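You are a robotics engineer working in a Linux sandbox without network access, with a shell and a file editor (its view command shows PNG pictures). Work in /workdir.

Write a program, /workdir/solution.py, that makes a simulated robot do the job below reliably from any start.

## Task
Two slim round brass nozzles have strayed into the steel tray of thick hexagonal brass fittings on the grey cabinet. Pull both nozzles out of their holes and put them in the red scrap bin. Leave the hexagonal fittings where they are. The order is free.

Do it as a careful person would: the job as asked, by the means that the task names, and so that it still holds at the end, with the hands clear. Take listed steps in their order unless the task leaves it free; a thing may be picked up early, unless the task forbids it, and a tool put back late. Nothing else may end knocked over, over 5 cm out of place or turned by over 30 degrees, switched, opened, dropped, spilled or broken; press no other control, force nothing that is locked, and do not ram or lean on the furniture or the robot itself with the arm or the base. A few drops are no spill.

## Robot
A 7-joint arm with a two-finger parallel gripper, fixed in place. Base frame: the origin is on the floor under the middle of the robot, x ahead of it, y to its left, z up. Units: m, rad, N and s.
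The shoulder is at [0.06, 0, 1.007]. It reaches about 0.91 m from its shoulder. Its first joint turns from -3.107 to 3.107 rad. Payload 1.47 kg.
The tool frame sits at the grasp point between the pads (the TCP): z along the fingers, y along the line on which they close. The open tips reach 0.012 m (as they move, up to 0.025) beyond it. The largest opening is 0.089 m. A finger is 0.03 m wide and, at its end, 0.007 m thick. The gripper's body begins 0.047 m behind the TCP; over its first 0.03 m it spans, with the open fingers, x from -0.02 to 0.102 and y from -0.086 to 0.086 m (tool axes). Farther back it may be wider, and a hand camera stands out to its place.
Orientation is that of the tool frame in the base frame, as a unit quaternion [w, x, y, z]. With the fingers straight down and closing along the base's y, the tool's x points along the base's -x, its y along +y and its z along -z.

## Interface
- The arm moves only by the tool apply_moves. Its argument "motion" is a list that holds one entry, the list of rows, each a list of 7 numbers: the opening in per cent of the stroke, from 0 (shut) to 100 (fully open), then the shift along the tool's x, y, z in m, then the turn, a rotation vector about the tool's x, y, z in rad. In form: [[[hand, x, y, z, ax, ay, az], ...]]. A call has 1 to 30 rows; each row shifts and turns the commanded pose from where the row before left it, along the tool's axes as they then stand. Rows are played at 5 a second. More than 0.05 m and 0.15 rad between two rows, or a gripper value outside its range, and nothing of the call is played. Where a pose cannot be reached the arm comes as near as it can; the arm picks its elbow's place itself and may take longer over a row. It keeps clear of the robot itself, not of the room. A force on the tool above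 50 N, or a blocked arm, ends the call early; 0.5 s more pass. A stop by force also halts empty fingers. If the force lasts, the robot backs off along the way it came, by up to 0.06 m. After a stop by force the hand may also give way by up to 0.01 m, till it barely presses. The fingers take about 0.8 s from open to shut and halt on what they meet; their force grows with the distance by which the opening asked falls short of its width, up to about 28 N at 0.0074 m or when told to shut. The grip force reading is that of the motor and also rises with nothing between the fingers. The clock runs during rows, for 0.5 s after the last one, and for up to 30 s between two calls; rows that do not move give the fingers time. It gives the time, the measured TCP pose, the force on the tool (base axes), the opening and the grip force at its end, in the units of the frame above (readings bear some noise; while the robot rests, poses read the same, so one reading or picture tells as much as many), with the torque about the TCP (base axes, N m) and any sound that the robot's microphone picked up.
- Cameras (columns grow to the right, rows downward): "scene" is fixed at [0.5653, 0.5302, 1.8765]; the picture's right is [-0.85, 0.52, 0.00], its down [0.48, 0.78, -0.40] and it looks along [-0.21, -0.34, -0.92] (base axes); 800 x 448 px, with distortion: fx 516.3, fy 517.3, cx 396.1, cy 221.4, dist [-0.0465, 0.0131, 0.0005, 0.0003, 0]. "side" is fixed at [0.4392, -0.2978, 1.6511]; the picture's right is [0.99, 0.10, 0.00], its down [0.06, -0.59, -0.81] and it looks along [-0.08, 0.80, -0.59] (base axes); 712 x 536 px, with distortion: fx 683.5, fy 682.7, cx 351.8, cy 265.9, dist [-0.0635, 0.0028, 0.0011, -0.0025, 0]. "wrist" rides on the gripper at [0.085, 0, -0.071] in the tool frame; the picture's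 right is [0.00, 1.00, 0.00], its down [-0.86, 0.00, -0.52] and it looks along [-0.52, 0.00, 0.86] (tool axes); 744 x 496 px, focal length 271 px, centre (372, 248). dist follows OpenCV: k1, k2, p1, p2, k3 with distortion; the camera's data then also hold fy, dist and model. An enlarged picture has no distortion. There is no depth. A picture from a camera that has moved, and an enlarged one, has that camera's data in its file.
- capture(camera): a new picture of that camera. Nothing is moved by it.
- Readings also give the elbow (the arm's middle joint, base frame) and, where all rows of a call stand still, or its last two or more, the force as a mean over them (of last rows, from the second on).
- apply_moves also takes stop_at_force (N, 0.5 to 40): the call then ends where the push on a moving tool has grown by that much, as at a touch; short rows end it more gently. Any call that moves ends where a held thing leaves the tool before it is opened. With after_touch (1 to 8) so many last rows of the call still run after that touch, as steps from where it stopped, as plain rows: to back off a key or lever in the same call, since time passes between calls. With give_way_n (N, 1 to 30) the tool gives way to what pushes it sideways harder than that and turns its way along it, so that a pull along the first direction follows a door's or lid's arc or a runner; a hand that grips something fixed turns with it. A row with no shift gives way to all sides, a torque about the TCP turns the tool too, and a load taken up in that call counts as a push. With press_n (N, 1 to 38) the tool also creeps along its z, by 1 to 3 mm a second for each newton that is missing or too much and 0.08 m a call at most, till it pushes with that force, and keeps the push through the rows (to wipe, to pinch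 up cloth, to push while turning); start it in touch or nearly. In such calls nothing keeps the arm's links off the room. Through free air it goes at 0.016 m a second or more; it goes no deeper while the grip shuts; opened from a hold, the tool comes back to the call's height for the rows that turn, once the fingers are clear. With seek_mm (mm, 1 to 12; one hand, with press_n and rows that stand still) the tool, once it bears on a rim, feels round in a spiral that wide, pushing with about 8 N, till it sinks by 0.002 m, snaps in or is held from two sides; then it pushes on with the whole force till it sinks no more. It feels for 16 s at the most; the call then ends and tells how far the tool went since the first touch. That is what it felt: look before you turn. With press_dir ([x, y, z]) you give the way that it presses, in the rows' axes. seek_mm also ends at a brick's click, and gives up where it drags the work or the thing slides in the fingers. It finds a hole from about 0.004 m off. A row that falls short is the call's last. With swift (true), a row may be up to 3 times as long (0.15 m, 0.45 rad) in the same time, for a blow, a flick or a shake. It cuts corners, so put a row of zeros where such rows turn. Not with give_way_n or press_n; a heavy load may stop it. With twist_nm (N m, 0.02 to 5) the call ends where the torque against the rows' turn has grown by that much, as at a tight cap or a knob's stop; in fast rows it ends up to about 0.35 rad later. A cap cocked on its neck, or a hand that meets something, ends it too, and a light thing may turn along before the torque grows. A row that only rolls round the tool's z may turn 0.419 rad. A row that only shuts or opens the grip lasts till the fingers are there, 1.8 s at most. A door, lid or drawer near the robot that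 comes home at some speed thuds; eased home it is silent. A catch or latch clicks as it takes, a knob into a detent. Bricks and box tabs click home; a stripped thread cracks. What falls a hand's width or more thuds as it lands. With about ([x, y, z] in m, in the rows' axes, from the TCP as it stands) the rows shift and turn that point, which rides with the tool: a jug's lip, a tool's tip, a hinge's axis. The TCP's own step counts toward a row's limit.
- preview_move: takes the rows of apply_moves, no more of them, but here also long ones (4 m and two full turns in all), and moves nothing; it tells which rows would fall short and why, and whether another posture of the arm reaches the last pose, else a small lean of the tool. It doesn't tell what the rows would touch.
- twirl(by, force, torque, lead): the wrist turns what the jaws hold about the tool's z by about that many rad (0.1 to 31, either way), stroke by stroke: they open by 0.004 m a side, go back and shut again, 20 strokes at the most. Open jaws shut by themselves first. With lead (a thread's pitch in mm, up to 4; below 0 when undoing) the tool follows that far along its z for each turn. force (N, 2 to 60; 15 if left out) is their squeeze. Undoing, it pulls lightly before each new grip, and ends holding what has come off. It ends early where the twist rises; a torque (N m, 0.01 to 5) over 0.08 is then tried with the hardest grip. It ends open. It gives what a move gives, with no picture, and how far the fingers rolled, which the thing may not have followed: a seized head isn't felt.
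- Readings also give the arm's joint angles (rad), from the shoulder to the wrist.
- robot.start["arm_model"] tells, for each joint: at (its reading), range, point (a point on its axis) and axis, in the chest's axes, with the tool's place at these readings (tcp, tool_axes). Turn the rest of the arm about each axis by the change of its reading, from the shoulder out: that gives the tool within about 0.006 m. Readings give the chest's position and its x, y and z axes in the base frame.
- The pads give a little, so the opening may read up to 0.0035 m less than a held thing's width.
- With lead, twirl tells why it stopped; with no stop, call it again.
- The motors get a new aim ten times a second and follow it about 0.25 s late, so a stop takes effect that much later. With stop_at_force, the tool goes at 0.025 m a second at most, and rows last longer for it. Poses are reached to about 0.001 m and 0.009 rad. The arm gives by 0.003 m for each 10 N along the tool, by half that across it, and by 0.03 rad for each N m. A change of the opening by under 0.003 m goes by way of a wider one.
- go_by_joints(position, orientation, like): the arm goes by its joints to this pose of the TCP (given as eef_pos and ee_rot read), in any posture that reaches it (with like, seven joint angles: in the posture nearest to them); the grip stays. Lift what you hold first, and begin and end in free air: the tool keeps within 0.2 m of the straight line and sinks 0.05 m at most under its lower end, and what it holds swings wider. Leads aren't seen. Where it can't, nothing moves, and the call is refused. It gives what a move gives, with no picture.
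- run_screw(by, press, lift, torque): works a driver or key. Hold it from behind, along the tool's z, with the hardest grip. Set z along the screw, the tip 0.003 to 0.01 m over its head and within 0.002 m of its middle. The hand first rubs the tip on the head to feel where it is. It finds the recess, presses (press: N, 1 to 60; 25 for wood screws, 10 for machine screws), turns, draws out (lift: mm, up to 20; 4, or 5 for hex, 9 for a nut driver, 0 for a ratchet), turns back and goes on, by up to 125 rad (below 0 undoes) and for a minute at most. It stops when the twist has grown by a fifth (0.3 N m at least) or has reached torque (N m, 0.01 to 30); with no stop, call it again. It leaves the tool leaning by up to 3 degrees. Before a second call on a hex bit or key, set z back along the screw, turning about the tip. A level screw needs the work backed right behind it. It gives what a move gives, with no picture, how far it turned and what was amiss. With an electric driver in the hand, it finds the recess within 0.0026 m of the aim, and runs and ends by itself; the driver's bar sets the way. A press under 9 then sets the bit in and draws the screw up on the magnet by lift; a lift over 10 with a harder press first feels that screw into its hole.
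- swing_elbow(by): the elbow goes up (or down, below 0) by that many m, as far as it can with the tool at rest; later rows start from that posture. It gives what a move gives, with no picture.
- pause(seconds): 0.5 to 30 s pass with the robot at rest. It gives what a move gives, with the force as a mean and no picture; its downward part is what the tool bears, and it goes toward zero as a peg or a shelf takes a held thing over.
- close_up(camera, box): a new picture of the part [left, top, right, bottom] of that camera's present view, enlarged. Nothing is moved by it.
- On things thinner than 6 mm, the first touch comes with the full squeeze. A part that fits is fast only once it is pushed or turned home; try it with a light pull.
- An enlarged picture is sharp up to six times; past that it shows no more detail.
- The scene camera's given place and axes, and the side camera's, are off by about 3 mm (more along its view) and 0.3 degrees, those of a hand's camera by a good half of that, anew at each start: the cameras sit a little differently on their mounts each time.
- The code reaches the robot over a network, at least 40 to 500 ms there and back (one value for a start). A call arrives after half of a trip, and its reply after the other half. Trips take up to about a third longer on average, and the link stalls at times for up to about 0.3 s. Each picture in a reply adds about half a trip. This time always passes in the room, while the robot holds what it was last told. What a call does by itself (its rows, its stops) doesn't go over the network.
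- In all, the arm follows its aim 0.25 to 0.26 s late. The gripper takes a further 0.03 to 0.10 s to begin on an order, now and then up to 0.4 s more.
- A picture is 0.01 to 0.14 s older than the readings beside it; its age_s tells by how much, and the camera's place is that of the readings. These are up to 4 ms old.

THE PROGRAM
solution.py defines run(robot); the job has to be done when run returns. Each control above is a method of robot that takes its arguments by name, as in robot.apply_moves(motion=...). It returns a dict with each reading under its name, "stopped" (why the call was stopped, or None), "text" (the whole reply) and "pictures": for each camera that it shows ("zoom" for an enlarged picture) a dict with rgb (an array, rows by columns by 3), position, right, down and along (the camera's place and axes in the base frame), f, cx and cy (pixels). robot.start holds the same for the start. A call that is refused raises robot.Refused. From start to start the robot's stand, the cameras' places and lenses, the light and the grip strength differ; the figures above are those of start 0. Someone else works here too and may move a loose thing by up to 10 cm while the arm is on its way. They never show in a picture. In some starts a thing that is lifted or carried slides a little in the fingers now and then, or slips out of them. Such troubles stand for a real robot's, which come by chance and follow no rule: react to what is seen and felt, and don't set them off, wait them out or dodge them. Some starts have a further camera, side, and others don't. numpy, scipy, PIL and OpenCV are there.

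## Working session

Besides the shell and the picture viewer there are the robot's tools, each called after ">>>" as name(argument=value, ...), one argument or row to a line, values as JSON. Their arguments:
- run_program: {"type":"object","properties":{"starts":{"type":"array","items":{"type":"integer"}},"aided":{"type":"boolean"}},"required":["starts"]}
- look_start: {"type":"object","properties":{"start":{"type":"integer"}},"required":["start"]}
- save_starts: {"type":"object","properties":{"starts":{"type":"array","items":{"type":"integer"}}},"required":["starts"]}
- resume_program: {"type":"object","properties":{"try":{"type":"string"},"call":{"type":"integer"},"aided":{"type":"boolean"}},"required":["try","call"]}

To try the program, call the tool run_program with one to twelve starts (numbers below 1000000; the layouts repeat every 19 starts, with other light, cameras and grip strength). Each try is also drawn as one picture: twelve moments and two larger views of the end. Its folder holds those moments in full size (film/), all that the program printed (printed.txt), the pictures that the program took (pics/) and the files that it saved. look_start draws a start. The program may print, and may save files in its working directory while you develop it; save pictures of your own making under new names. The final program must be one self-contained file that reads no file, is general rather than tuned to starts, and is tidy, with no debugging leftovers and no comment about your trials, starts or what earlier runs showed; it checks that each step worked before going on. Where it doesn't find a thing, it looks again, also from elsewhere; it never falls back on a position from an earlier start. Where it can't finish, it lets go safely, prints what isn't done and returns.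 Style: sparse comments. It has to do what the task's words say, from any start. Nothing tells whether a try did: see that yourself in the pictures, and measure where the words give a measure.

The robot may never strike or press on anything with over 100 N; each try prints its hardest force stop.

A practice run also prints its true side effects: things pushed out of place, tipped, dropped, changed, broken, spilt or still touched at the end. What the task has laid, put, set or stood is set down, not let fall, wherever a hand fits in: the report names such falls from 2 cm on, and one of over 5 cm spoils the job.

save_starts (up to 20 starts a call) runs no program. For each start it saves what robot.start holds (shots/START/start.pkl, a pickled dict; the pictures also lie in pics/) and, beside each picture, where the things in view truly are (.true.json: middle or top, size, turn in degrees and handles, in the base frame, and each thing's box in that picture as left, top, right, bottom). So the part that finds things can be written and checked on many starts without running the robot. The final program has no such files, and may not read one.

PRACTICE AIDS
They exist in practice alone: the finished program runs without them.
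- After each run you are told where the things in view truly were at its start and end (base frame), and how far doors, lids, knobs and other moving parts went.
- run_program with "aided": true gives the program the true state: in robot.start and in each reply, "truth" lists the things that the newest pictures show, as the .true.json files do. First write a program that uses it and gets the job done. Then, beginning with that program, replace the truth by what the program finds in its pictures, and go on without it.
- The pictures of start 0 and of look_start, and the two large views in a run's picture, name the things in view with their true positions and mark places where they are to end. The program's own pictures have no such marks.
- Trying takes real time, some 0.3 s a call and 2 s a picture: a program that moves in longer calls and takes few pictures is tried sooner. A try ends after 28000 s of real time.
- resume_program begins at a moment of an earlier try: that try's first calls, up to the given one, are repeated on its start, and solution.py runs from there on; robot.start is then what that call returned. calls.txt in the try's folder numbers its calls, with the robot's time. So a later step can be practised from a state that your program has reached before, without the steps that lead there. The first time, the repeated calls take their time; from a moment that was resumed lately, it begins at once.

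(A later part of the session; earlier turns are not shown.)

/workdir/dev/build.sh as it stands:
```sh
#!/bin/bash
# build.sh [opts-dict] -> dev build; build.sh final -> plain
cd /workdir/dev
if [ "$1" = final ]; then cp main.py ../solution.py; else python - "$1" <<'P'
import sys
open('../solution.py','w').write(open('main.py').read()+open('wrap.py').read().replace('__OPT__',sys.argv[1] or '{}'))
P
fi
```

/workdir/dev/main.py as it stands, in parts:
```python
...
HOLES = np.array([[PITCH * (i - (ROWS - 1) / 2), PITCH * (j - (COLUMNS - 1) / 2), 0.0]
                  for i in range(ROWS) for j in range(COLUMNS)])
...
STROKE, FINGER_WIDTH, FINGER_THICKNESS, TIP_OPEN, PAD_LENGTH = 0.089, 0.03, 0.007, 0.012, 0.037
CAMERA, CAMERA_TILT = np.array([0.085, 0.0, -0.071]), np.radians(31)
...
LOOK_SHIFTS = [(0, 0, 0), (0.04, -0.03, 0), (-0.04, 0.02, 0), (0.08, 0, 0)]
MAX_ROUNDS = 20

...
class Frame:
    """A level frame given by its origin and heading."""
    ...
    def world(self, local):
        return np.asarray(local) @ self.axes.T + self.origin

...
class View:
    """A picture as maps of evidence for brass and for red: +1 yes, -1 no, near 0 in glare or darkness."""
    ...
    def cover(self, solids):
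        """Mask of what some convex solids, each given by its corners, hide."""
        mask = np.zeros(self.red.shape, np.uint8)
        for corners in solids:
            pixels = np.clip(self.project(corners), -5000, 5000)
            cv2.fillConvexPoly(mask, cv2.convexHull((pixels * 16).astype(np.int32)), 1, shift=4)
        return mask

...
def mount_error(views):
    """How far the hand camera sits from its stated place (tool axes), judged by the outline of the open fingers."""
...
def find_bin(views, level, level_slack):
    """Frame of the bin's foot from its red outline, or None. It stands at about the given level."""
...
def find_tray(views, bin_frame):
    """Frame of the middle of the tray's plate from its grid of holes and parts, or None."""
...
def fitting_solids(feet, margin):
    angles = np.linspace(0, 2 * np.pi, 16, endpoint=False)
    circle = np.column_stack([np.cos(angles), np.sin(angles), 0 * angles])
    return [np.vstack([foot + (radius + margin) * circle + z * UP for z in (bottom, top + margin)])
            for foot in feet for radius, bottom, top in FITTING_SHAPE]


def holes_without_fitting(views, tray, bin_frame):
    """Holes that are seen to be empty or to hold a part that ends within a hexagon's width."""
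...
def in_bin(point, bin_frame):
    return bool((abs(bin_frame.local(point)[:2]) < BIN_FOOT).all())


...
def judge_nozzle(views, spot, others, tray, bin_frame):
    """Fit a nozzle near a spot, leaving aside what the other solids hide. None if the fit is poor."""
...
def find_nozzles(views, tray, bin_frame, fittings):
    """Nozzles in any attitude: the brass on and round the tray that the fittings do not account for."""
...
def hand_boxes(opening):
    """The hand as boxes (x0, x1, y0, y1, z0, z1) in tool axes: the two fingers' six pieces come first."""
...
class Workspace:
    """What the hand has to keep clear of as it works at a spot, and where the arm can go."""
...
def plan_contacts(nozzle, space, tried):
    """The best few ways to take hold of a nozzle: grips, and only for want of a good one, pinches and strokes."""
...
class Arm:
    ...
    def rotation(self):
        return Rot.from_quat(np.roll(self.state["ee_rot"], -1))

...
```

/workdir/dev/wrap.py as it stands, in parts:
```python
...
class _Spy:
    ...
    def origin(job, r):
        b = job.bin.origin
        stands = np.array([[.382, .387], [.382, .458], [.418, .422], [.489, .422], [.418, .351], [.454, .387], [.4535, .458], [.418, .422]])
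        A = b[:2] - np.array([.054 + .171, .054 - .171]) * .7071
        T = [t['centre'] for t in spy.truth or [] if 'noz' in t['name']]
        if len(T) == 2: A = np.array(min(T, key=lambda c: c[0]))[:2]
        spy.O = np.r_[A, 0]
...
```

```bash
cd /workdir; cut -c1-200 runs/041_start19019/out.txt | head -130
```

```text
1 capture 1 q [0.941, 0.147, -0.14] elbow [0.1369, -0.033, 1.2914]
2 move 2  t 608.6 [0.1393, -0.1335, 1.2023] F [-0.9, -0.1, -0.7] w 0.0889  
3 move 5  t 610.5 [0.0375, -0.1705, 1.2008] F [0.0, 0.0, -0.2] w 0.0889  
4 capture 2 q [0.798, -0.113, -0.269] elbow [-0.4845, -0.058, 1.3038]
5 move 4  t 615.0 [0.0799, -0.0617, 1.2047] F [0.2, -1.0, -0.1] w 0.0889  
6 capture 3 q [0.876, -0.019, -0.129] elbow [-0.4528, -0.051, 1.2988]
7 move 4  t 616.8 [-0.0414, -0.0589, 1.2049] F [-0.3, -0.6, 0.7] w 0.0889  
8 capture 4 q [0.857, -0.428, -0.094] elbow [-0.5755, -0.0562, 1.2966]
   SURVEY bin [0.0485, -0.1933, 0.9668] 45.0 tray [0.1594, -0.1203, 0.9668] 47.8 occ 42
     seen [0.0631, -0.0512, 0.9737] [-0.99, -0.01, -0.11] 0.91
     seen [-0.0114, -0.0192, 0.98] [-0.02, 0.01, 1.0] 0.85
     true [0.0636, -0.0509, 0.976] 95
     true [-0.0113, -0.0184, 0.979] 0
   (survey 22.0s)
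9 move 2  t 636.7 [-0.0165, -0.0198, 1.1662] F [-0.9, -0.2, -0.3] w 0.0889  
10 close_up 5 q [0.864, -0.365, -0.021] elbow [-0.5566, -0.0531, 1.298]
   INSPECT bin [0.0485, -0.1933, 0.9668] 45.0 tray [0.1594, -0.1203, 0.9668] 47.8 occ 42
     seen [0.0631, -0.0512, 0.9737] [-0.99, -0.01, -0.11] 0.91
     seen [-0.0112, -0.0191, 0.98] [0.0, 0.0, 1.0] 0.85
     true [0.0636, -0.0509, 0.976] 95
     true [-0.0113, -0.0184, 0.979] 0
   (inspect 10.7s)
11 preview every row is in reach
   GRASP 2.44 [-0.0037, -0.0187, 0.995] x [1.0, 0.05, 0.0] z [0.0, 0.0, -1.0] open 0.036 0.022  top [0.0527, -0.0588, 1.1668]
   (choose_contact 6.6s)
12 move 5  t 644.7 [0.0531, -0.0596, 1.1665] F [-0.2, 0.0, -0.7] w 0.0362  
13 move 5  t 646.3 [-0.0033, -0.0187, 1.0448] F [0.5, 0.2, -0.3] w 0.0362  
14 close_up 6 q [0.86, 0.066, -0.021] elbow [-0.4318, -0.0416, 1.2968]
15 move 5 5 t 648.3 [-0.0041, -0.0192, 1.0205] F [-0.2, 0.1, -0.2] w 0.0362  
16 move 9 4 t 650.7 [-0.0043, -0.0183, 0.9956] F [0.1, 0.1, 0.1] w 0.0362  
17 move 2  t 652.1 [-0.0042, -0.0184, 0.9958] F [-0.4, 0.2, 0.7] w 0.0224  
18 move 5 10 t 653.7 [-0.0035, -0.0178, 1.0199] F [-0.3, -0.1, -0.6] w 0.0224  
19 move 1  t 654.5 [-0.0037, -0.0185, 1.0434] F [0.0, -0.3, -0.7] w 0.0224  
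20 move 5  t 656.1 [0.0503, -0.0582, 1.1698] F [0.1, -0.2, -0.1] w 0.0222  
21 move 5  t 657.8 [0.0531, -0.1964, 1.1649] F [-0.7, 0.1, 0.1] w 0.0222  
22 capture 7 q [0.672, -0.045, -0.211] elbow [-0.462, -0.0598, 1.3027]
23 move 5  t 661.8 [0.0264, -0.193, 1.1665] F [-0.9, 0.0, -1.5] w 0.0222  
24 move 4  t 663.3 [0.0256, -0.1929, 1.0682] F [-0.1, -0.8, -0.4] w 0.0222  
25 move 9 3 t 665.7 [0.0256, -0.1929, 1.0279] F [-0.1, 0.3, -0.2] w 0.0222  
26 move 14 3 t 668.5 [0.025, -0.193, 1.0122] F [1.1, -1.0, 1.3] w 0.0222 stopped in row 10: the force on the tool changed by as much as was asked; the commanded po 
      q [0.674, 0.237, -0.183, 1.62, 0.042, 1.283, -0.298] elbow [-0.3866, -0.0676, 1.2798]
27 move 2  t 669.7 [0.025, -0.193, 1.0122] F [1.2, -0.5, -0.1] w 0.0341  
28 move 6  t 671.6 [0.0256, -0.1923, 1.1666] F [1.0, 0.8, 0.0] w 0.0341  
29 move 2  t 673.2 [0.0256, -0.1923, 1.1664] F [0.0, -0.1, 0.5] w 0.0887  
30 move 5  t 674.9 [0.0338, -0.1962, 1.2012] F [-0.1, 0.1, -0.2] w 0.0887  
31 capture 8 q [0.611, -0.086, -0.164] elbow [-0.4773, -0.0604, 1.3019]
32 move 5  t 676.8 [0.0826, -0.0598, 1.2024] F [-0.2, -0.1, -0.1] w 0.0887  
33 capture 9 q [0.724, -0.014, 0.023] elbow [-0.4545, -0.0466, 1.302]
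34 move 5  t 678.6 [-0.0397, -0.061, 1.199] F [1.0, 0.6, -1.1] w 0.0887  
35 capture 10 q [0.759, -0.426, -0.023] elbow [-0.5733, -0.0433, 1.2941]
   SURVEY bin [0.0491, -0.1939, 0.9652] 44.9 tray [0.1601, -0.121, 0.9652] 47.7 occ 42
     seen [0.0634, -0.051, 0.9723] [-1.0, -0.01, -0.1] 0.9
     seen [0.0185, -0.1932, 0.9939] [-0.03, 0.0, 1.0] 0.83
     true [0.0636, -0.0509, 0.976] 95
     true [0.0177, -0.193, 0.995] 0
   (survey 17.5s)
36 move 2  t 689.5 [-0.0122, -0.0545, 1.1678] F [0.5, -0.1, -0.2] w 0.0887  
37 close_up 11 q [0.761, -0.351, -0.009] elbow [-0.5544, -0.0451, 1.299]
38 move 4  t 691.1 [0.0882, -0.0502, 1.1676] F [0.6, -0.6, 0.1] w 0.0887  
39 close_up 12 q [0.756, -0.016, 0.01] elbow [-0.4545, -0.0491, 1.3]
   INSPECT bin [0.0491, -0.1939, 0.9652] 44.9 tray [0.1601, -0.121, 0.9652] 47.7 occ 42
     seen [0.0635, -0.0512, 0.9722] [-1.0, -0.02, -0.08] 0.9
     seen [0.0185, -0.1932, 0.9939] [-0.03, 0.0, 1.0] 0.83
     true [0.0636, -0.0509, 0.976] 95
     true [0.0177, -0.193, 0.995] 0
   (inspect 10.2s)
40 preview every row is in reach
   GRASP 1.99 [0.0678, -0.0516, 0.9968] x [0.86, 0.01, 0.51] z [0.51, 0.02, -0.86] open 0.03 0.022  top [0.0535, -0.0594, 1.1652]
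   (choose_contact 6.5s)
41 move 2  t 699.6 [0.0535, -0.0595, 1.1643] F [1.2, 0.7, -0.5] w 0.0296  
42 move 4  t 701.0 [0.0675, -0.0515, 1.0461] F [0.1, 0.4, -0.5] w 0.0296  
43 close_up 13 q [0.74, -0.058, 0.028] elbow [-0.4675, -0.0457, 1.3023]
44 move 5 5 t 702.9 [0.0678, -0.0511, 1.0211] F [-0.5, 0.3, 0.5] w 0.0296  
45 move 9 4 t 705.3 [0.0672, -0.0518, 0.9977] F [-0.2, -0.1, -1.0] w 0.0296  
46 move 2  t 706.7 [0.0672, -0.0517, 0.9977] F [0.8, -0.3, 0.8] w 0.022  
47 move 5 10 t 708.5 [0.0672, -0.0512, 1.0215] F [0.6, 0.2, -0.8] w 0.022  
48 move 1  t 709.3 [0.0682, -0.0513, 1.0454] F [0.6, 0.4, -0.6] w 0.022  
49 move 5  t 711.2 [0.0517, -0.0603, 1.1658] F [0.5, -0.5, -2.1] w 0.022  
50 move 5  t 712.8 [0.054, -0.1956, 1.1638] F [-0.4, 0.1, -0.5] w 0.022  
51 capture 14 q [0.593, -0.042, -0.131] elbow [-0.4646, -0.0614, 1.3001]
52 move 1  t 715.9 [0.0824, -0.1942, 1.1652] F [-0.6, -0.2, 0.0] w 0.022  
53 move 4  t 717.3 [0.0829, -0.1956, 1.063] F [-0.2, -0.4, 0.0] w 0.022  
54 move 1  t 718.1 [0.0828, -0.194, 1.061] F [-0.3, 0.0, -1.0] w 0.022  
55 move 8 3 t 720.3 [0.0827, -0.1933, 1.0209] F [0.9, 0.3, -0.7] w 0.022  
56 move 14 3 t 723.5 [0.0823, -0.1932, 1.0024] F [-0.7, 0.2, 0.2] w 0.022 stopped in row 13: the force on the tool changed by as much as was asked; the commanded po 
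      q [0.592, 0.101, -0.079, 2.025, 0.297, 0.506, -0.494] elbow [-0.422, -0.0628, 1.2958]
57 move 2  t 724.8 [0.0823, -0.1932, 1.0023] F [-0.4, 0.0, -0.5] w 0.034  
58 move 6  t 726.6 [0.0821, -0.1962, 1.1645] F [0.7, 0.0, -0.4] w 0.034  
59 move 2  t 728.2 [0.0821, -0.1965, 1.1652] F [0.5, -0.1, 0.1] w 0.0885  
60 move 3  t 729.5 [0.033, -0.1949, 1.2004] F [-0.5, 0.0, 0.0] w 0.0885  
61 capture 15 q [0.546, -0.089, -0.099] elbow [-0.4776, -0.0574, 1.3015]
62 move 5  t 731.6 [0.0846, -0.0594, 1.1996] F [0.4, -0.2, 0.4] w 0.0885  
63 capture 16 q [0.665, -0.009, 0.084] elbow [-0.4516, -0.0464, 1.3022]
64 move 5  t 733.4 [-0.0387, -0.0601, 1.1995] F [0.3, -0.8, -1.1] w 0.0885  
65 capture 17 q [0.691, -0.422, 0.031] elbow [-0.5712, -0.0385, 1.2973]
   SURVEY bin [0.0486, -0.1938, 0.966] 44.9 tray [0.1597, -0.1208, 0.966] 47.7 occ 42
     seen [0.0789, -0.1933, 0.9798] [-0.99, -0.0, -0.15] 0.91
     seen [0.0184, -0.193, 0.9944] [-0.03, 0.01, 1.0] 0.82
     true [0.0785, -0.193, 0.981] 97
     true [0.0177, -0.193, 0.995] 0
   (survey 17.0s)
66 move 9  t 745.7 [-0.2507, -0.1735, 1.2879] F [0.0, 0.2, -0.1] w 0.0885  
```

```bash
cd /workdir/dev; cat > t_19019.py <<'P'
import sys, json, glob, numpy as np, cv2
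from PIL import Image
import main as M
from main import *
D=sys.argv[1]
A=np.array([float(x) for x in sys.argv[2].split(',')]+[0])
def uv(p):
    s=np.sqrt(.5); p=np.array(p)-A
    return np.round([s*(p[0]+p[1]), s*(p[1]-p[0]), p[2]],4).tolist()
def ax(a): return np.round([(a[0]+a[1])*.7071,(a[1]-a[0])*.7071,a[2]],2).tolist()
def load(f):
    p=json.load(open(f[:-4]+'.json')); p['rgb']=np.array(Image.open(f).convert('RGB')); return p
c,s=np.cos(CAMERA_TILT),np.sin(CAMERA_TILT)
def tool(p):
    Rc=np.array([p['right'],p['down'],p['along']]).T
    T=np.array([[0,1,0],[-c,0,-s],[-s,0,c]]).T
    R=Rot.from_matrix(Rc@T.T)
    return np.array(p['position'])-R.apply(CAMERA),R
fs=sorted(f for f in glob.glob(D+'/pics/*.png') if not f.endswith(('scene.png','side.png')) and '000_' not in f)
gains=None; mount=np.zeros(3)
def view(f,width=STROKE):
    global gains
    p=load(f); v=View(p,gains); gains=v.gains; v.tool=tool(p); v.eye+=v.tool[1].apply(mount)
    fingers=[v.tool[0]+v.tool[1].apply(list(product(*np.reshape(b,(3,2))))) for b in hand_boxes(width)[:6]]
    v.hand=cv2.dilate(v.cover(fingers),np.ones((5,5))); return v
b=Frame(*(A[:2]+np.array([.054+.171,.054-.171])*.7071),.966,np.pi/4)
i=0; occ=np.ones(len(HOLES),bool); tray=None
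sh=np.array([0.06,0,1.007])
while i<len(fs):
    if all(f.endswith('wrist.png') for f in fs[i:i+3]) and (i+3>=len(fs) or fs[i+3].endswith('zoom.png')) and len(fs[i:i+3])==3:
        vs=[view(f) for f in fs[i:i+3]]
        e=mount_error(vs); mount+=e
        for v in vs: v.eye+=v.tool[1].apply(e)
        b=find_bin(vs,b.origin[2],0.006) or b; tray=find_tray(vs,b)
        occ&=~holes_without_fitting(vs,tray,b); fit=tray.world(HOLES[occ])
        ns=find_nozzles(vs,tray,b,fit)
        print(fs[i][-13:-10],'mount',np.round(mount*1e3,1),'bin',uv(b.origin),[ (uv(n.centre),ax(n.axis)) for n in ns if not in_bin(n.centre,b)],flush=True)
        zs=[]; i+=3
        while i<len(fs) and fs[i].endswith('zoom.png'): zs.append(fs[i]); i+=1
        st=[n for n in ns if not in_bin(n.centre,b)]
        if len(st)==1 and len(zs)==3:
            n=judge_nozzle(vs+[view(f) for f in zs[:2]],st[0].centre,fitting_solids(fit,0.001),tray,b)
            p,R=tool(load(zs[2]))
            print('     insp',uv(n.centre),ax(n.axis),round(n.fit,2),'hover',uv(p),'x',ax(R.as_matrix()[:,0]),'z',ax(R.as_matrix()[:,2]))
            if int(zs[0][-12:-9])>int(sys.argv[3]):
                g=plan_contacts(n,Workspace(tray,b,fit,[o for o in ns if o is not st[0]],sh,n.centre),[])[0]
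                print('     plan',round(g.merit,2),uv(g.position),'x',ax(g.rotation.as_matrix()[:,0]),'z',ax(g.rotation.as_matrix()[:,2]),g.opening,g.width)
    else: i+=1
P
timeout 560 python t_19019.py ../runs/039_start19019 0.382,0.387 290 2>&1 | cut -c1-220
```

```text
009 mount [ 1.3 -1.   1. ] bin [0.0531, -0.1733, 0.9663] [([0.0003, -0.0009, 0.9796], [-0.02, 0.01, 1.0]), ([0.1107, -0.0008, 0.9793], [-0.0, 0.0, 1.0])]
039 mount [ 1.8 -1.1  0.5] bin [0.0522, -0.1733, 0.9675] [([0.0004, -0.0009, 0.9808], [-0.03, 0.0, 1.0]), ([-0.0413, -0.0886, 0.9779], [1.0, 0.09, 0.03])]
073 mount [ 1.5 -1.1  0.9] bin [0.0527, -0.1731, 0.9662] [([-0.0413, -0.0883, 0.9767], [1.0, 0.09, 0.04])]
     insp [-0.0414, -0.0883, 0.9763] [1.0, 0.08, -0.01] 0.83 hover [-0.0237, -0.0702, 1.0553] x [-0.07, 0.93, -0.35] z [-0.16, -0.36, -0.92]
101 mount [ 1.3 -1.1  1. ] bin [0.0526, -0.1731, 0.9666] [([-0.04, -0.0883, 0.977], [1.0, 0.08, 0.03])]
     insp [-0.0404, -0.0882, 0.9766] [1.0, 0.07, -0.01] 0.83 hover [-0.0391, -0.0753, 1.0613] x [-0.06, 0.97, -0.24] z [0.01, -0.24, -0.97]
131 mount [ 1.6 -1.1  0.2] bin [0.0526, -0.1738, 0.9671] [([-0.0406, -0.0819, 0.9775], [1.0, 0.06, 0.03])]
     insp [-0.0408, -0.082, 0.9766] [1.0, 0.05, -0.01] 0.85 hover [-0.051, -0.0748, 1.0627] x [0.2, 0.95, -0.22] z [0.1, -0.24, -0.96]
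158 mount [ 1.4 -1.1  1. ] bin [0.053, -0.1737, 0.9659] [([-0.0247, -0.0755, 0.9736], [1.0, 0.01, 0.06])]
     insp [-0.0246, -0.0754, 0.9732] [1.0, 0.0, 0.02] 0.87 hover [-0.0391, -0.0556, 1.0552] x [0.49, 0.86, -0.11] z [0.2, -0.23, -0.95]
185 mount [ 1.3 -1.   1. ] bin [0.0534, -0.1738, 0.9656] [([-0.0245, -0.076, 0.9734], [1.0, 0.02, 0.06])]
     insp [-0.0245, -0.0758, 0.973] [1.0, 0.0, 0.02] 0.87 hover [-0.015, -0.058, 1.0471] x [0.5, 0.84, -0.21] z [0.0, -0.25, -0.97]
209 mount [ 1.4 -1.1  0.9] bin [0.0541, -0.1754, 0.9663] [([-0.0037, -0.0945, 0.9786], [-0.92, 0.27, -0.29])]
     insp [-0.0026, -0.0916, 0.9759] [0.99, -0.13, -0.1] 0.85 hover [-0.0338, -0.0726, 1.0563] x [0.32, 0.93, -0.17] z [0.49, -0.32, -0.81]
234 mount [ 1.5 -1.1  0.9] bin [0.0538, -0.175, 0.9666] [([0.0229, -0.0847, 0.9784], [0.98, 0.12, 0.18])]
     insp [0.0228, -0.0848, 0.9763] [0.99, 0.09, -0.11] 0.86 hover [0.0238, -0.0676, 1.0456] x [0.15, 0.93, -0.35] z [-0.0, -0.35, -0.94]
263 mount [ 1.4 -1.1  0.9] bin [0.0539, -0.1751, 0.9663] [([0.0474, -0.0757, 0.9746], [1.0, 0.06, -0.07])]
     insp [0.0473, -0.0758, 0.9745] [1.0, 0.06, -0.07] 0.87 hover [0.0467, -0.0682, 1.0481] x [0.18, 0.92, -0.35] z [-0.0, -0.36, -0.93]
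291 mount [ 1.4 -1.1  0.9] bin [0.0542, -0.1753, 0.9663] [([0.0652, -0.051, 0.9759], [0.99, 0.08, -0.12])]
     insp [0.065, -0.051, 0.976] [0.99, 0.07, -0.09] 0.89 hover [0.0657, -0.0442, 1.0513] x [0.99, 0.11, 0.07] z [0.1, -0.24, -0.97]
     plan 1.43 [0.0656, -0.0447, 1.0] x [0.99, 0.11, 0.08] z [0.1, -0.24, -0.97] 0.03 0.022
314 mount [ 1.3 -1.   1. ] bin [0.0538, -0.1759, 0.9657] [([0.0629, -0.0348, 0.9759], [0.99, -0.14, 0.02])]
     insp [0.0628, -0.0347, 0.9757] [0.99, -0.12, -0.02] 0.9 hover [0.0536, -0.0325, 1.0494] x [0.85, -0.08, 0.52] z [0.51, -0.11, -0.85]
     plan 2.37 [0.0532, -0.0323, 0.9998] x [0.85, -0.08, 0.52] z [0.51, -0.11, -0.85] 0.036 0.022
338 mount [ 1.3 -1.   1. ] bin [0.0542, -0.1755, 0.9661] [([0.0661, -0.0274, 0.9765], [1.0, -0.06, 0.03])]
     insp [0.0662, -0.0273, 0.9761] [1.0, -0.04, -0.01] 0.91 hover [0.0667, -0.0282, 1.0442] x [1.0, -0.04, -0.0] z [-0.0, 0.01, -1.0]
     plan 2.49 [0.0667, -0.0274, 0.9941] x [1.0, -0.04, 0.0] z [0.0, 0.0, -1.0] 0.036 0.022
361 mount [ 1.5 -1.1  0.9] bin [0.0541, -0.1754, 0.9662] [([0.0685, -0.0288, 0.9766], [1.0, -0.05, 0.03])]
     insp [0.0685, -0.0287, 0.9763] [1.0, -0.04, -0.01] 0.91 hover [0.057, -0.0279, 1.0483] x [0.86, -0.04, 0.51] z [0.51, -0.0, -0.86]
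     plan 2.49 [0.069, -0.0287, 0.9943] x [1.0, -0.04, 0.0] z [0.0, 0.0, -1.0] 0.036 0.022
385 mount [ 1.4 -1.   1. ] bin [0.0535, -0.1753, 0.9665] [([0.0335, -0.0452, 0.9758], [0.95, -0.3, -0.05])]
     insp [0.0335, -0.0449, 0.9757] [0.95, -0.3, -0.06] 0.9 hover [0.0179, -0.0384, 1.0501] x [0.81, -0.22, 0.54] z [0.5, -0.2, -0.84]
     plan 2.14 [0.0238, -0.0405, 1.0] x [0.81, -0.22, 0.54] z [0.5, -0.21, -0.84] 0.036 0.022
416 mount [ 1.5 -1.1  0.9] bin [0.0542, -0.1751, 0.9664] []
```

View /workdir/runs/041_start19019/film.png

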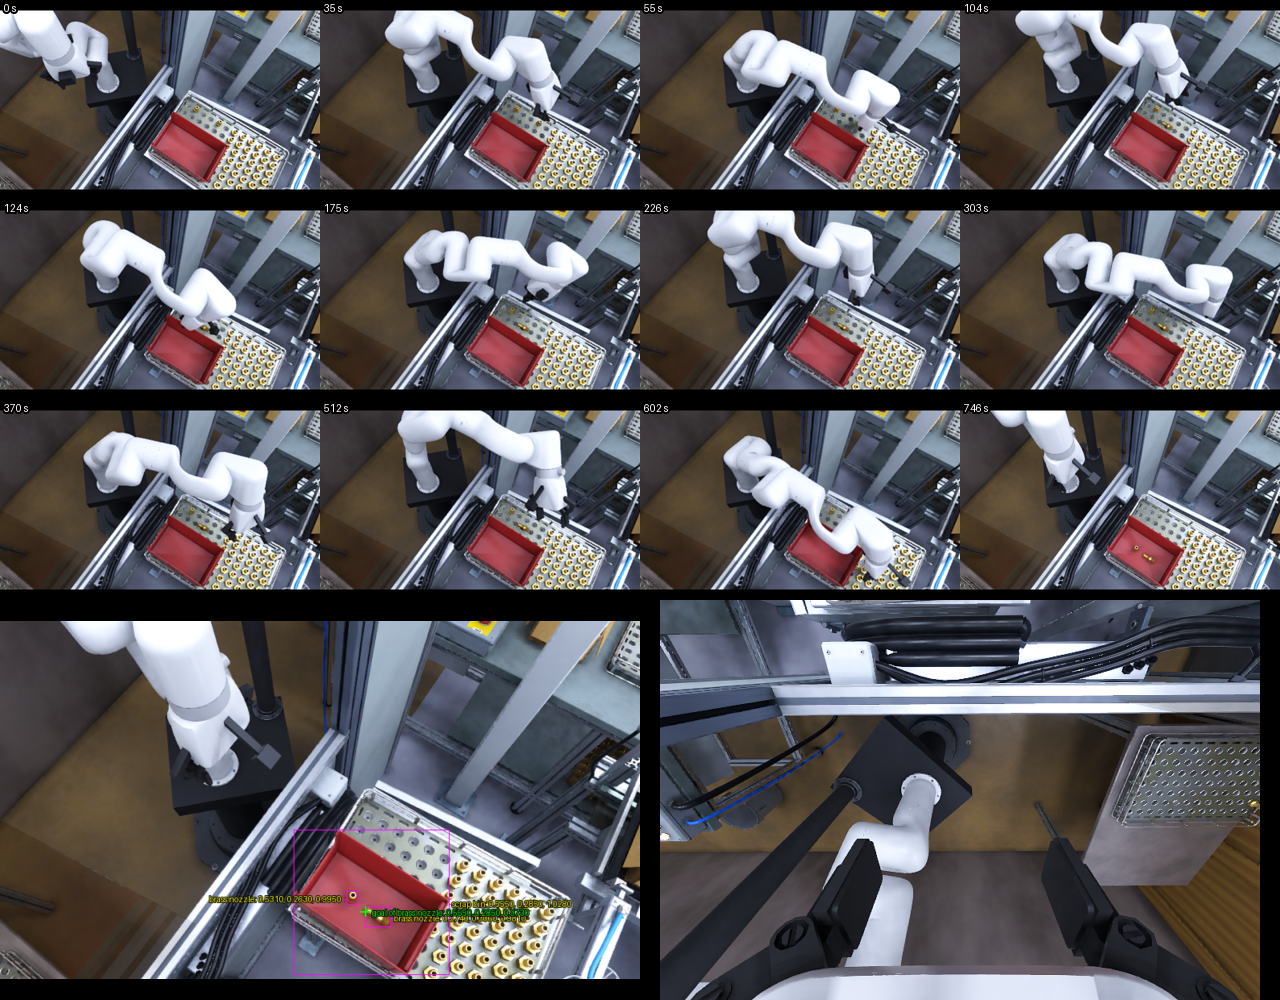

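```bash
cd /workdir; ls runs/041_start19019; head -70 runs/041_start19019/calls.txt | tr '\n' ';'; echo; echo; head -70 runs/039_start19019/calls.txt | tr '\n' ';'; echo; cut -c1-170 runs/040_start19019/out.txt | sed -n 18,75p
```

```text
calls.txt
film
film.png
log.pkl
out.txt
pics
printed.txt
solution.py
1 3.5 s apply_moves;2 4.9 s go_by_joints;3 6.5 s go_by_joints;4 8.0 s go_by_joints;5 9.0 s apply_moves;6 11.7 s apply_moves;7 11.8 s capture;8 15.3 s apply_moves;9 15.3 s capture;10 17.0 s apply_moves;11 17.1 s capture;12 34.8 s apply_moves;13 34.8 s close_up;14 41.1 s preview_move;15 42.3 s apply_moves;16 44.7 s apply_moves;17 45.5 s apply_moves;18 45.6 s close_up;19 48.3 s apply_moves;20 49.0 s apply_moves;21 51.5 s apply_moves;22 52.9 s apply_moves;23 54.8 s apply_moves;24 56.3 s apply_moves;25 58.0 s apply_moves;26 59.4 s apply_moves;27 60.9 s apply_moves;28 61.0 s capture;29 62.9 s apply_moves;30 63.9 s apply_moves;31 64.0 s capture;32 66.1 s apply_moves;33 66.1 s capture;34 68.0 s apply_moves;35 68.1 s capture;36 98.7 s apply_moves;37 98.7 s close_up;38 103.2 s preview_move;39 104.5 s apply_moves;40 106.0 s apply_moves;41 106.1 s close_up;42 108.0 s apply_moves;43 110.4 s apply_moves;44 111.8 s apply_moves;45 113.0 s apply_moves;46 113.8 s apply_moves;47 114.9 s apply_moves;48 116.5 s apply_moves;49 116.6 s capture;50 120.0 s apply_moves;51 121.3 s apply_moves;52 122.3 s apply_moves;53 123.5 s apply_moves;54 125.0 s apply_moves;55 126.4 s apply_moves;56 128.0 s apply_moves;57 129.8 s apply_moves;58 129.9 s capture;59 131.6 s apply_moves;60 131.7 s capture;61 133.2 s apply_moves;62 133.3 s capture;63 141.7 s apply_moves;64 141.8 s close_up;65 143.5 s apply_moves;66 143.6 s close_up;67 165.5 s preview_move;68 168.8 s apply_moves;69 171.0 s apply_moves;70 171.1 s close_up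;

1 3.5 s apply_moves;2 4.9 s go_by_joints;3 6.5 s go_by_joints;4 8.0 s go_by_joints;5 9.0 s apply_moves;6 12.0 s apply_moves;7 12.1 s capture;8 15.6 s apply_moves;9 15.7 s capture;10 17.4 s apply_moves;11 17.5 s capture;12 35.1 s apply_moves;13 35.2 s close_up;14 41.5 s preview_move;15 42.7 s apply_moves;16 44.5 s apply_moves;17 45.3 s apply_moves;18 45.4 s close_up;19 47.4 s apply_moves;20 48.1 s apply_moves;21 50.7 s apply_moves;22 52.1 s apply_moves;23 53.9 s apply_moves;24 54.8 s apply_moves;25 56.4 s apply_moves;26 58.2 s apply_moves;27 59.0 s apply_moves;28 59.1 s capture;29 61.1 s apply_moves;30 62.1 s apply_moves;31 62.2 s capture;32 64.1 s apply_moves;33 64.2 s capture;34 66.2 s apply_moves;35 66.2 s capture;36 96.6 s apply_moves;37 96.7 s close_up;38 101.2 s preview_move;39 102.4 s apply_moves;40 104.0 s apply_moves;41 104.1 s close_up;42 106.0 s apply_moves;43 108.4 s apply_moves;44 109.8 s apply_moves;45 111.7 s apply_moves;46 112.5 s apply_moves;47 114.1 s apply_moves;48 115.7 s apply_moves;49 115.8 s capture;50 119.3 s apply_moves;51 120.7 s apply_moves;52 123.1 s apply_moves;53 124.5 s apply_moves;54 125.9 s apply_moves;55 127.5 s apply_moves;56 129.2 s apply_moves;57 130.9 s apply_moves;58 131.0 s capture;59 132.7 s apply_moves;60 132.8 s capture;61 134.5 s apply_moves;62 134.6 s capture;63 143.5 s apply_moves;64 143.7 s close_up;65 145.3 s apply_moves;66 145.4 s close_up;67 167.3 s preview_move;68 170.7 s apply_moves;69 172.7 s apply_moves;70 172.8 s close_up;
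   (survey 23.1s)
12 move 6  t 41.2 [0.1059, 0.0013, 1.1639] F [0.5, 0.3, -0.3] w 0.0889  
13 close_up 4 q [0.506, 0.061, 0.384] elbow [-0.4346, -0.0458, 1.2968]
   INSPECT bin [0.0529, -0.174, 0.9657] 45.3 tray [0.1672, -0.1104, 0.9657] 45.3 occ 42
     seen [0.0003, -0.0012, 0.979] [-0.02, 0.02, 1.0] 0.85
     seen [0.111, -0.0009, 0.9787] [0.0, 0.0, 1.0] 0.82
     true [0.111, -0.0007, 0.979] 0
     true [0.0, 0.0, 0.979] 0
   (inspect 12.6s)
14 preview every row is in reach
   GRASP 2.44 [0.1185, -0.0009, 0.9937] x [1.0, 0.01, 0.0] z [0.0, 0.0, -1.0] open 0.036 0.022  top [0.0557, -0.0371, 1.1657]
   (choose_contact 8.4s)
15 move 3  t 50.0 [0.0554, -0.0363, 1.1668] F [0.8, 0.2, -0.7] w 0.0365  
16 move 5  t 51.8 [0.1181, -0.0013, 1.0417] F [0.1, 0.6, -0.6] w 0.0365  
17 move 1  t 52.6 [0.1192, -0.0007, 1.044] F [0.2, -0.3, 0.5] w 0.0365  
18 close_up 5 q [0.641, 0.588, 0.368] elbow [-0.2992, -0.0555, 1.2227]
19 move 6 5 t 54.7 [0.1183, -0.0028, 1.0203] F [-0.2, 0.9, 0.2] w 0.0365  
20 move 1 5 t 55.5 [0.1187, -0.0006, 1.0184] F [-0.3, 0.3, -1.0] w 0.0365  
21 move 9 4 t 58.1 [0.1183, 0.0001, 0.9936] F [0.6, 0.5, 0.1] w 0.0365  
22 move 2  t 59.3 [0.1182, 0.0, 0.9946] F [1.0, 0.1, 0.1] w 0.0222  
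23 move 5 10 t 60.9 [0.1183, -0.0006, 1.0182] F [-0.5, -0.1, -0.6] w 0.0222  
24 move 1  t 61.9 [0.1191, -0.0013, 1.0439] F [0.2, -0.4, -0.6] w 0.0222  
25 move 5  t 63.6 [0.0552, -0.0361, 1.1655] F [-0.8, -0.9, -1.0] w 0.0222  
26 move 5  t 65.3 [0.0577, -0.1714, 1.1655] F [-0.2, 1.3, -1.1] w 0.0222  
27 capture 6 q [0.33, -0.063, 0.18] elbow [-0.464, -0.0494, 1.3013]
28 move 5  t 69.6 [0.0299, -0.1746, 1.1656] F [0.6, -0.9, -1.8] w 0.0222  
29 move 4  t 71.0 [0.0299, -0.1749, 1.0674] F [-0.8, 0.2, 0.7] w 0.0219  
30 move 9 3 t 73.4 [0.0298, -0.1731, 1.0268] F [0.0, 0.4, -0.4] w 0.0219  
31 move 14 3 t 75.9 [0.031, -0.1727, 1.0115] F [-0.4, -0.5, 1.4] w 0.0219 stopped in row 10: the force on the tool changed by as much as was asked; the commanded po 
      q [0.374, 0.248, 0.208, 1.607, -0.056, 1.295, -0.202] elbow [-0.3851, -0.0849, 1.2771]
32 move 2  t 77.3 [0.031, -0.1727, 1.0115] F [0.3, -0.5, 0.1] w 0.0342  
33 move 6  t 79.1 [0.0296, -0.1754, 1.1655] F [-0.6, 0.2, -0.4] w 0.0342  
34 move 2  t 80.8 [0.0293, -0.1754, 1.1658] F [-0.3, -0.2, -0.3] w 0.0885  
35 move 5  t 82.6 [0.0364, -0.1727, 1.2007] F [0.0, -0.9, 0.1] w 0.0885  
36 capture 7 q [0.297, -0.115, 0.187] elbow [-0.4811, -0.0438, 1.3021]
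37 move 5  t 84.5 [0.0871, -0.0389, 1.2015] F [0.7, 0.3, 0.1] w 0.0885  
38 capture 8 q [0.424, 0.002, 0.374] elbow [-0.445, -0.0435, 1.3022]
39 move 5  t 86.3 [-0.0338, -0.0383, 1.1996] F [-0.1, 0.2, -0.5] w 0.0885  
40 capture 9 q [0.431, -0.428, 0.281] elbow [-0.5682, -0.0057, 1.2935]
   SURVEY bin [0.053, -0.1735, 0.9664] 45.3 tray [0.1674, -0.1116, 0.9664] 45.3 occ 42
     seen [0.0007, -0.0012, 0.9798] [-0.04, 0.01, 1.0] 0.87
     seen [0.025, -0.1733, 0.9948] [-0.03, -0.01, 1.0] 0.84
     true [0.024, -0.1725, 0.995] 0
     true [0.0, 0.0, 0.979] 0
   (survey 18.0s)
41 move 2  t 97.4 [-0.0072, -0.0014, 1.1684] F [-1.1, 0.0, 0.7] w 0.0885  
42 close_up 10 q [0.431, -0.356, 0.38] elbow [-0.5469, -0.0092, 1.2984]
   INSPECT bin [0.053, -0.1735, 0.9664] 45.3 tray [0.1674, -0.1116, 0.9664] 45.3 occ 42
     seen [0.0008, -0.0011, 0.9797] [0.0, 0.0, 1.0] 0.87
     seen [0.025, -0.1733, 0.9948] [-0.03, -0.01, 1.0] 0.84
     true [0.024, -0.1725, 0.995] 0
     true [0.0, 0.0, 0.979] 0
   (inspect 9.4s)
43 preview every row is in reach
   GRASP 2.44 [0.0083, -0.0011, 0.9947] x [1.0, 0.01, 0.0] z [0.0, 0.0, -1.0] open 0.036 0.022  top [0.056, -0.0382, 1.1664]
   (choose_contact 8.2s)
44 move 3  t 106.1 [0.0573, -0.0395, 1.1651] F [-0.2, 0.0, -0.9] w 0.0358  
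45 move 5  t 107.7 [0.0063, -0.0002, 1.0451] F [-0.2, 0.2, 1.2] w 0.0358  
```

```bash
cd /workdir; cut -c1-190 runs/040_start19019/out.txt | sed -n 76,125p; cat dev/slips.py; python - <<'P'
import pickle,glob,re,numpy as np
rows=[]
for d in sorted(glob.glob('runs/0[234]*_start*')):
    try: log=pickle.load(open(d+'/log.pkl','rb')); out=open(d+'/out.txt').read()
    except Exception: continue
    f=[r['gripper_force'] for n,r in log[1:] if 0.015<r.get('width',0)<0.024 and r.get('gripper_force',0)>5]
    if f and 'DROP' not in out: rows.append((round(float(np.median(f)),1),out.count('SETBACK the nozzle slipped'),d[5:]))
rows.sort(); print(len(rows)); print(' '.join('%s:%d'%r[:2] for r in rows)); print([r for r in rows if '19019' in r[2] or r[1]>1])
P
```

```text
46 move 1  t 108.5 [0.0083, -0.0008, 1.0435] F [0.5, 0.3, 1.1] w 0.0358  
47 close_up 11 q [0.449, 0.117, 0.454] elbow [-0.4193, -0.0503, 1.2906]
48 move 5 5 t 110.4 [0.0094, -0.003, 1.0195] F [-0.6, 1.1, -0.5] w 0.0358  
49 move 1 5 t 111.2 [0.0078, -0.0001, 1.0203] F [-0.3, -0.2, -0.3] w 0.0358  
50 move 9 4 t 113.6 [0.0078, -0.0013, 0.995] F [0.5, -0.6, -0.6] w 0.0358  
51 move 2  t 115.0 [0.0078, -0.0012, 0.9953] F [-0.3, -0.1, 1.4] w 0.0224  
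52 move 5 10 t 116.6 [0.0093, -0.0014, 1.0192] F [-0.8, -0.1, 0.3] w 0.0153  
53 move 1  t 117.6 [0.0085, -0.0007, 1.0449] F [-0.5, 0.1, -1.0] w 0.0153  
54 move 5  t 119.2 [0.0563, -0.0372, 1.1652] F [1.2, -0.9, -0.3] w 0.0001  
   SETBACK the nozzle slipped out of the fingers
55 move 2  t 121.0 [0.0563, -0.0372, 1.1659] F [-0.3, -0.7, 0.7] w 0.0887  
56 move 5  t 122.6 [0.0349, -0.173, 1.2033] F [0.4, 0.5, -0.1] w 0.0887  
57 capture 12 q [0.288, -0.113, 0.192] elbow [-0.4806, -0.0484, 1.3064]
58 move 5  t 124.5 [0.0853, -0.039, 1.2005] F [0.3, -0.3, 0.1] w 0.0887  
59 capture 13 q [0.415, -0.007, 0.384] elbow [-0.4505, -0.0442, 1.3012]
60 move 4  t 126.3 [-0.0337, -0.0398, 1.2013] F [-0.1, -0.1, -0.4] w 0.0887  
61 capture 14 q [0.422, -0.426, 0.284] elbow [-0.5655, -0.0069, 1.2951]
   SURVEY bin [0.0531, -0.1739, 0.9661] 45.3 tray [0.1673, -0.1105, 0.9661] 45.3 occ 42
     seen [0.1345, -0.0678, 0.9756] [0.89, -0.35, -0.28] 0.86
     seen [0.0248, -0.1732, 0.9946] [-0.02, 0.01, 1.0] 0.83
     true [0.024, -0.1725, 0.995] 0
     true [0.1336, -0.0686, 0.976] 110
   (survey 19.9s)
62 move 4  t 136.9 [0.06, -0.0667, 1.167] F [-0.1, 0.3, 0.6] w 0.0887  
63 close_up 15 q [0.387, -0.113, 0.328] elbow [-0.4806, -0.0329, 1.3048]
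64 move 4  t 138.7 [0.1566, -0.0665, 1.1644] F [-0.1, -0.2, -0.6] w 0.0887  
65 close_up 16 q [0.447, 0.25, 0.361] elbow [-0.3828, -0.067, 1.2797]
   INSPECT bin [0.0531, -0.1739, 0.9661] 45.3 tray [0.1673, -0.1105, 0.9661] 45.3 occ 42
     seen [0.1344, -0.0682, 0.9762] [0.88, -0.34, -0.32] 0.86
     seen [0.0248, -0.1732, 0.9946] [-0.02, 0.01, 1.0] 0.83
     true [0.024, -0.1725, 0.995] 0
     true [0.1336, -0.0686, 0.976] 110
   (inspect 13.2s)
66 preview every row is in reach
   GRASP 1.84 [0.1115, -0.052, 1.0052] x [0.77, 0.02, 0.64] z [0.59, -0.4, -0.7] open 0.031 0.0166  top [0.0559, -0.0371, 1.1661]
   (choose_contact 6.9s)
67 move 4  t 146.5 [0.0558, -0.039, 1.1677] F [-0.4, 0.2, 0.0] w 0.0305  
68 move 5  t 148.3 [0.1104, -0.0521, 1.0543] F [0.2, 0.4, 0.9] w 0.0305  
69 close_up 17 q [0.407, 0.086, 0.496] elbow [-0.4262, -0.0516, 1.2948]
70 move 5 5 t 150.1 [0.1124, -0.0516, 1.0293] F [0.4, -0.1, 0.3] w 0.0305  
71 move 9 4 t 152.5 [0.1121, -0.052, 1.0064] F [1.0, 0.7, -0.8] w 0.0305  
72 move 1 4 t 153.3 [0.111, -0.0525, 1.0049] F [-0.3, -0.2, 0.1] w 0.0305  
73 move 2  t 154.7 [0.1109, -0.0523, 1.005] F [-0.5, -0.7, 0.4] w 0.0169  
74 move 6 10 t 156.5 [0.1112, -0.0522, 1.0303] F [-0.2, 0.5, -0.9] w 0.0169  
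75 move 1  t 157.3 [0.1114, -0.0513, 1.0539] F [0.8, -0.4, -1.4] w 0.0169  
76 move 5  t 159.1 [0.0552, -0.0369, 1.1679] F [-0.1, 0.4, -0.9] w 0.0166  
77 move 5  t 160.7 [0.0572, -0.1754, 1.168] F [-0.2, 0.4, 0.1] w 0.0166  
78 capture 18 q [0.291, -0.061, 0.211] elbow [-0.4661, -0.0539, 1.3027]
79 move 2  t 163.8 [0.0716, -0.1744, 1.1646] F [-0.3, -1.2, -0.5] w 0.0166  
80 move 4  t 165.2 [0.0733, -0.1725, 1.072] F [-0.1, 0.0, -0.6] w 0.0166  
import sys,re,glob
import numpy as np
vec=lambda s:[[float(y) for y in x[1:-1].replace(","," ").split()] for x in re.findall(r"\[.*?\]",s)]
for d in sys.argv[1:]:
    try: lines=open(d+'/out.txt').read().split('\n')
    except: continue
    out=[]
    for i,l in enumerate(lines):
        if 'GRASP' in l and 'ROLL' not in l and 'PINCH' not in l:
            g=vec(l); ws=[]; touch=None; lost=None; prev=None
            for m in lines[i+1:]:
                if 'SURVEY' in m or 'DROP' in m or 'GRASP' in m: break
                r=re.match(r'(\d+) move \d+ (\d*) t (\S+) (\[.*?\]) F .* w (\S+) (.*)',m)
                if not r: continue
                p=vec(r[4])[0]; w=float(r[5])
                if ws or (prev is not None and w<prev-.004):
                    if ws and w>ws[-1]+.004: break
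                    if not ws or abs(w-ws[-1])>.0005: ws.append(w)
                    if w<.005 and lost is None: lost=p
                    if 'as much as' in r[6] and p[1]<-.11: touch=p[2]
                prev=w
            if ws: out.append('z%.3f t%.2f %s %s'%(g[0][2],g[2][0],[round(1000*w,1) for w in ws],('LOST v%.2f z%.2f'%tuple(lost[1:])) if lost else 'down %s'%touch))
    if any('LOST' in o for o in out) or '-a' in sys.argv: print(d[5:]); [print('    ',o) for o in out]
45
20.7:1 20.8:0 20.8:0 22.8:0 22.8:0 24.9:0 25.2:1 25.9:0 25.9:0 26.0:1 26.1:0 26.8:0 26.8:4 26.9:0 26.9:2 27.0:0 27.2:0 27.3:3 27.5:1 27.6:0 27.6:4 27.7:0 27.7:0 27.7:0 27.7:0 27.7:2 27.8:0 27.8:5 27.9:0 27.9:0 27.9:0 27.9:0 27.9:0 28.0:0 28.0:0 28.0:0 28.0:0 28.0:1 28.1:0 28.1:0 28.1:0 28.1:1 28.2:0 28.2:0 28.2:2
[(25.9, 0, '041_start19019'), (26.0, 1, '040_start19019'), (26.8, 4, '020_start101'), (26.9, 2, '025_start101'), (27.3, 3, '037_start318'), (27.6, 4, '037_start308'), (27.7, 2, '025_start5'), (27.8, 5, '024_start52'), (28.2, 2, '028_start52')]
```

```bash
cd /workdir; sed -i 's/^MAX_ROUNDS = 20/MAX_ROUNDS = 32/' dev/main.py; cp dev/main.py dev/main_v10.py; dev/build.sh final; diff dev/main_v9.py solution.py; md5sum solution.py; grep -nE "open\(|truth|pickle|import " solution.py
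```

```text
45c45
< MAX_ROUNDS = 20
---
> MAX_ROUNDS = 32
e44d6752e16fa49af27f55dbf6b04106  solution.py
2:from contextlib import suppress
3:from dataclasses import dataclass, replace
4:from functools import lru_cache
5:from itertools import islice, product
7:import cv2
8:import numpy as np
9:from numpy.lib.stride_tricks import sliding_window_view
10:from scipy.ndimage import map_coordinates
11:from scipy.spatial import cKDTree
12:from scipy.spatial.transform import Rotation as Rot
```

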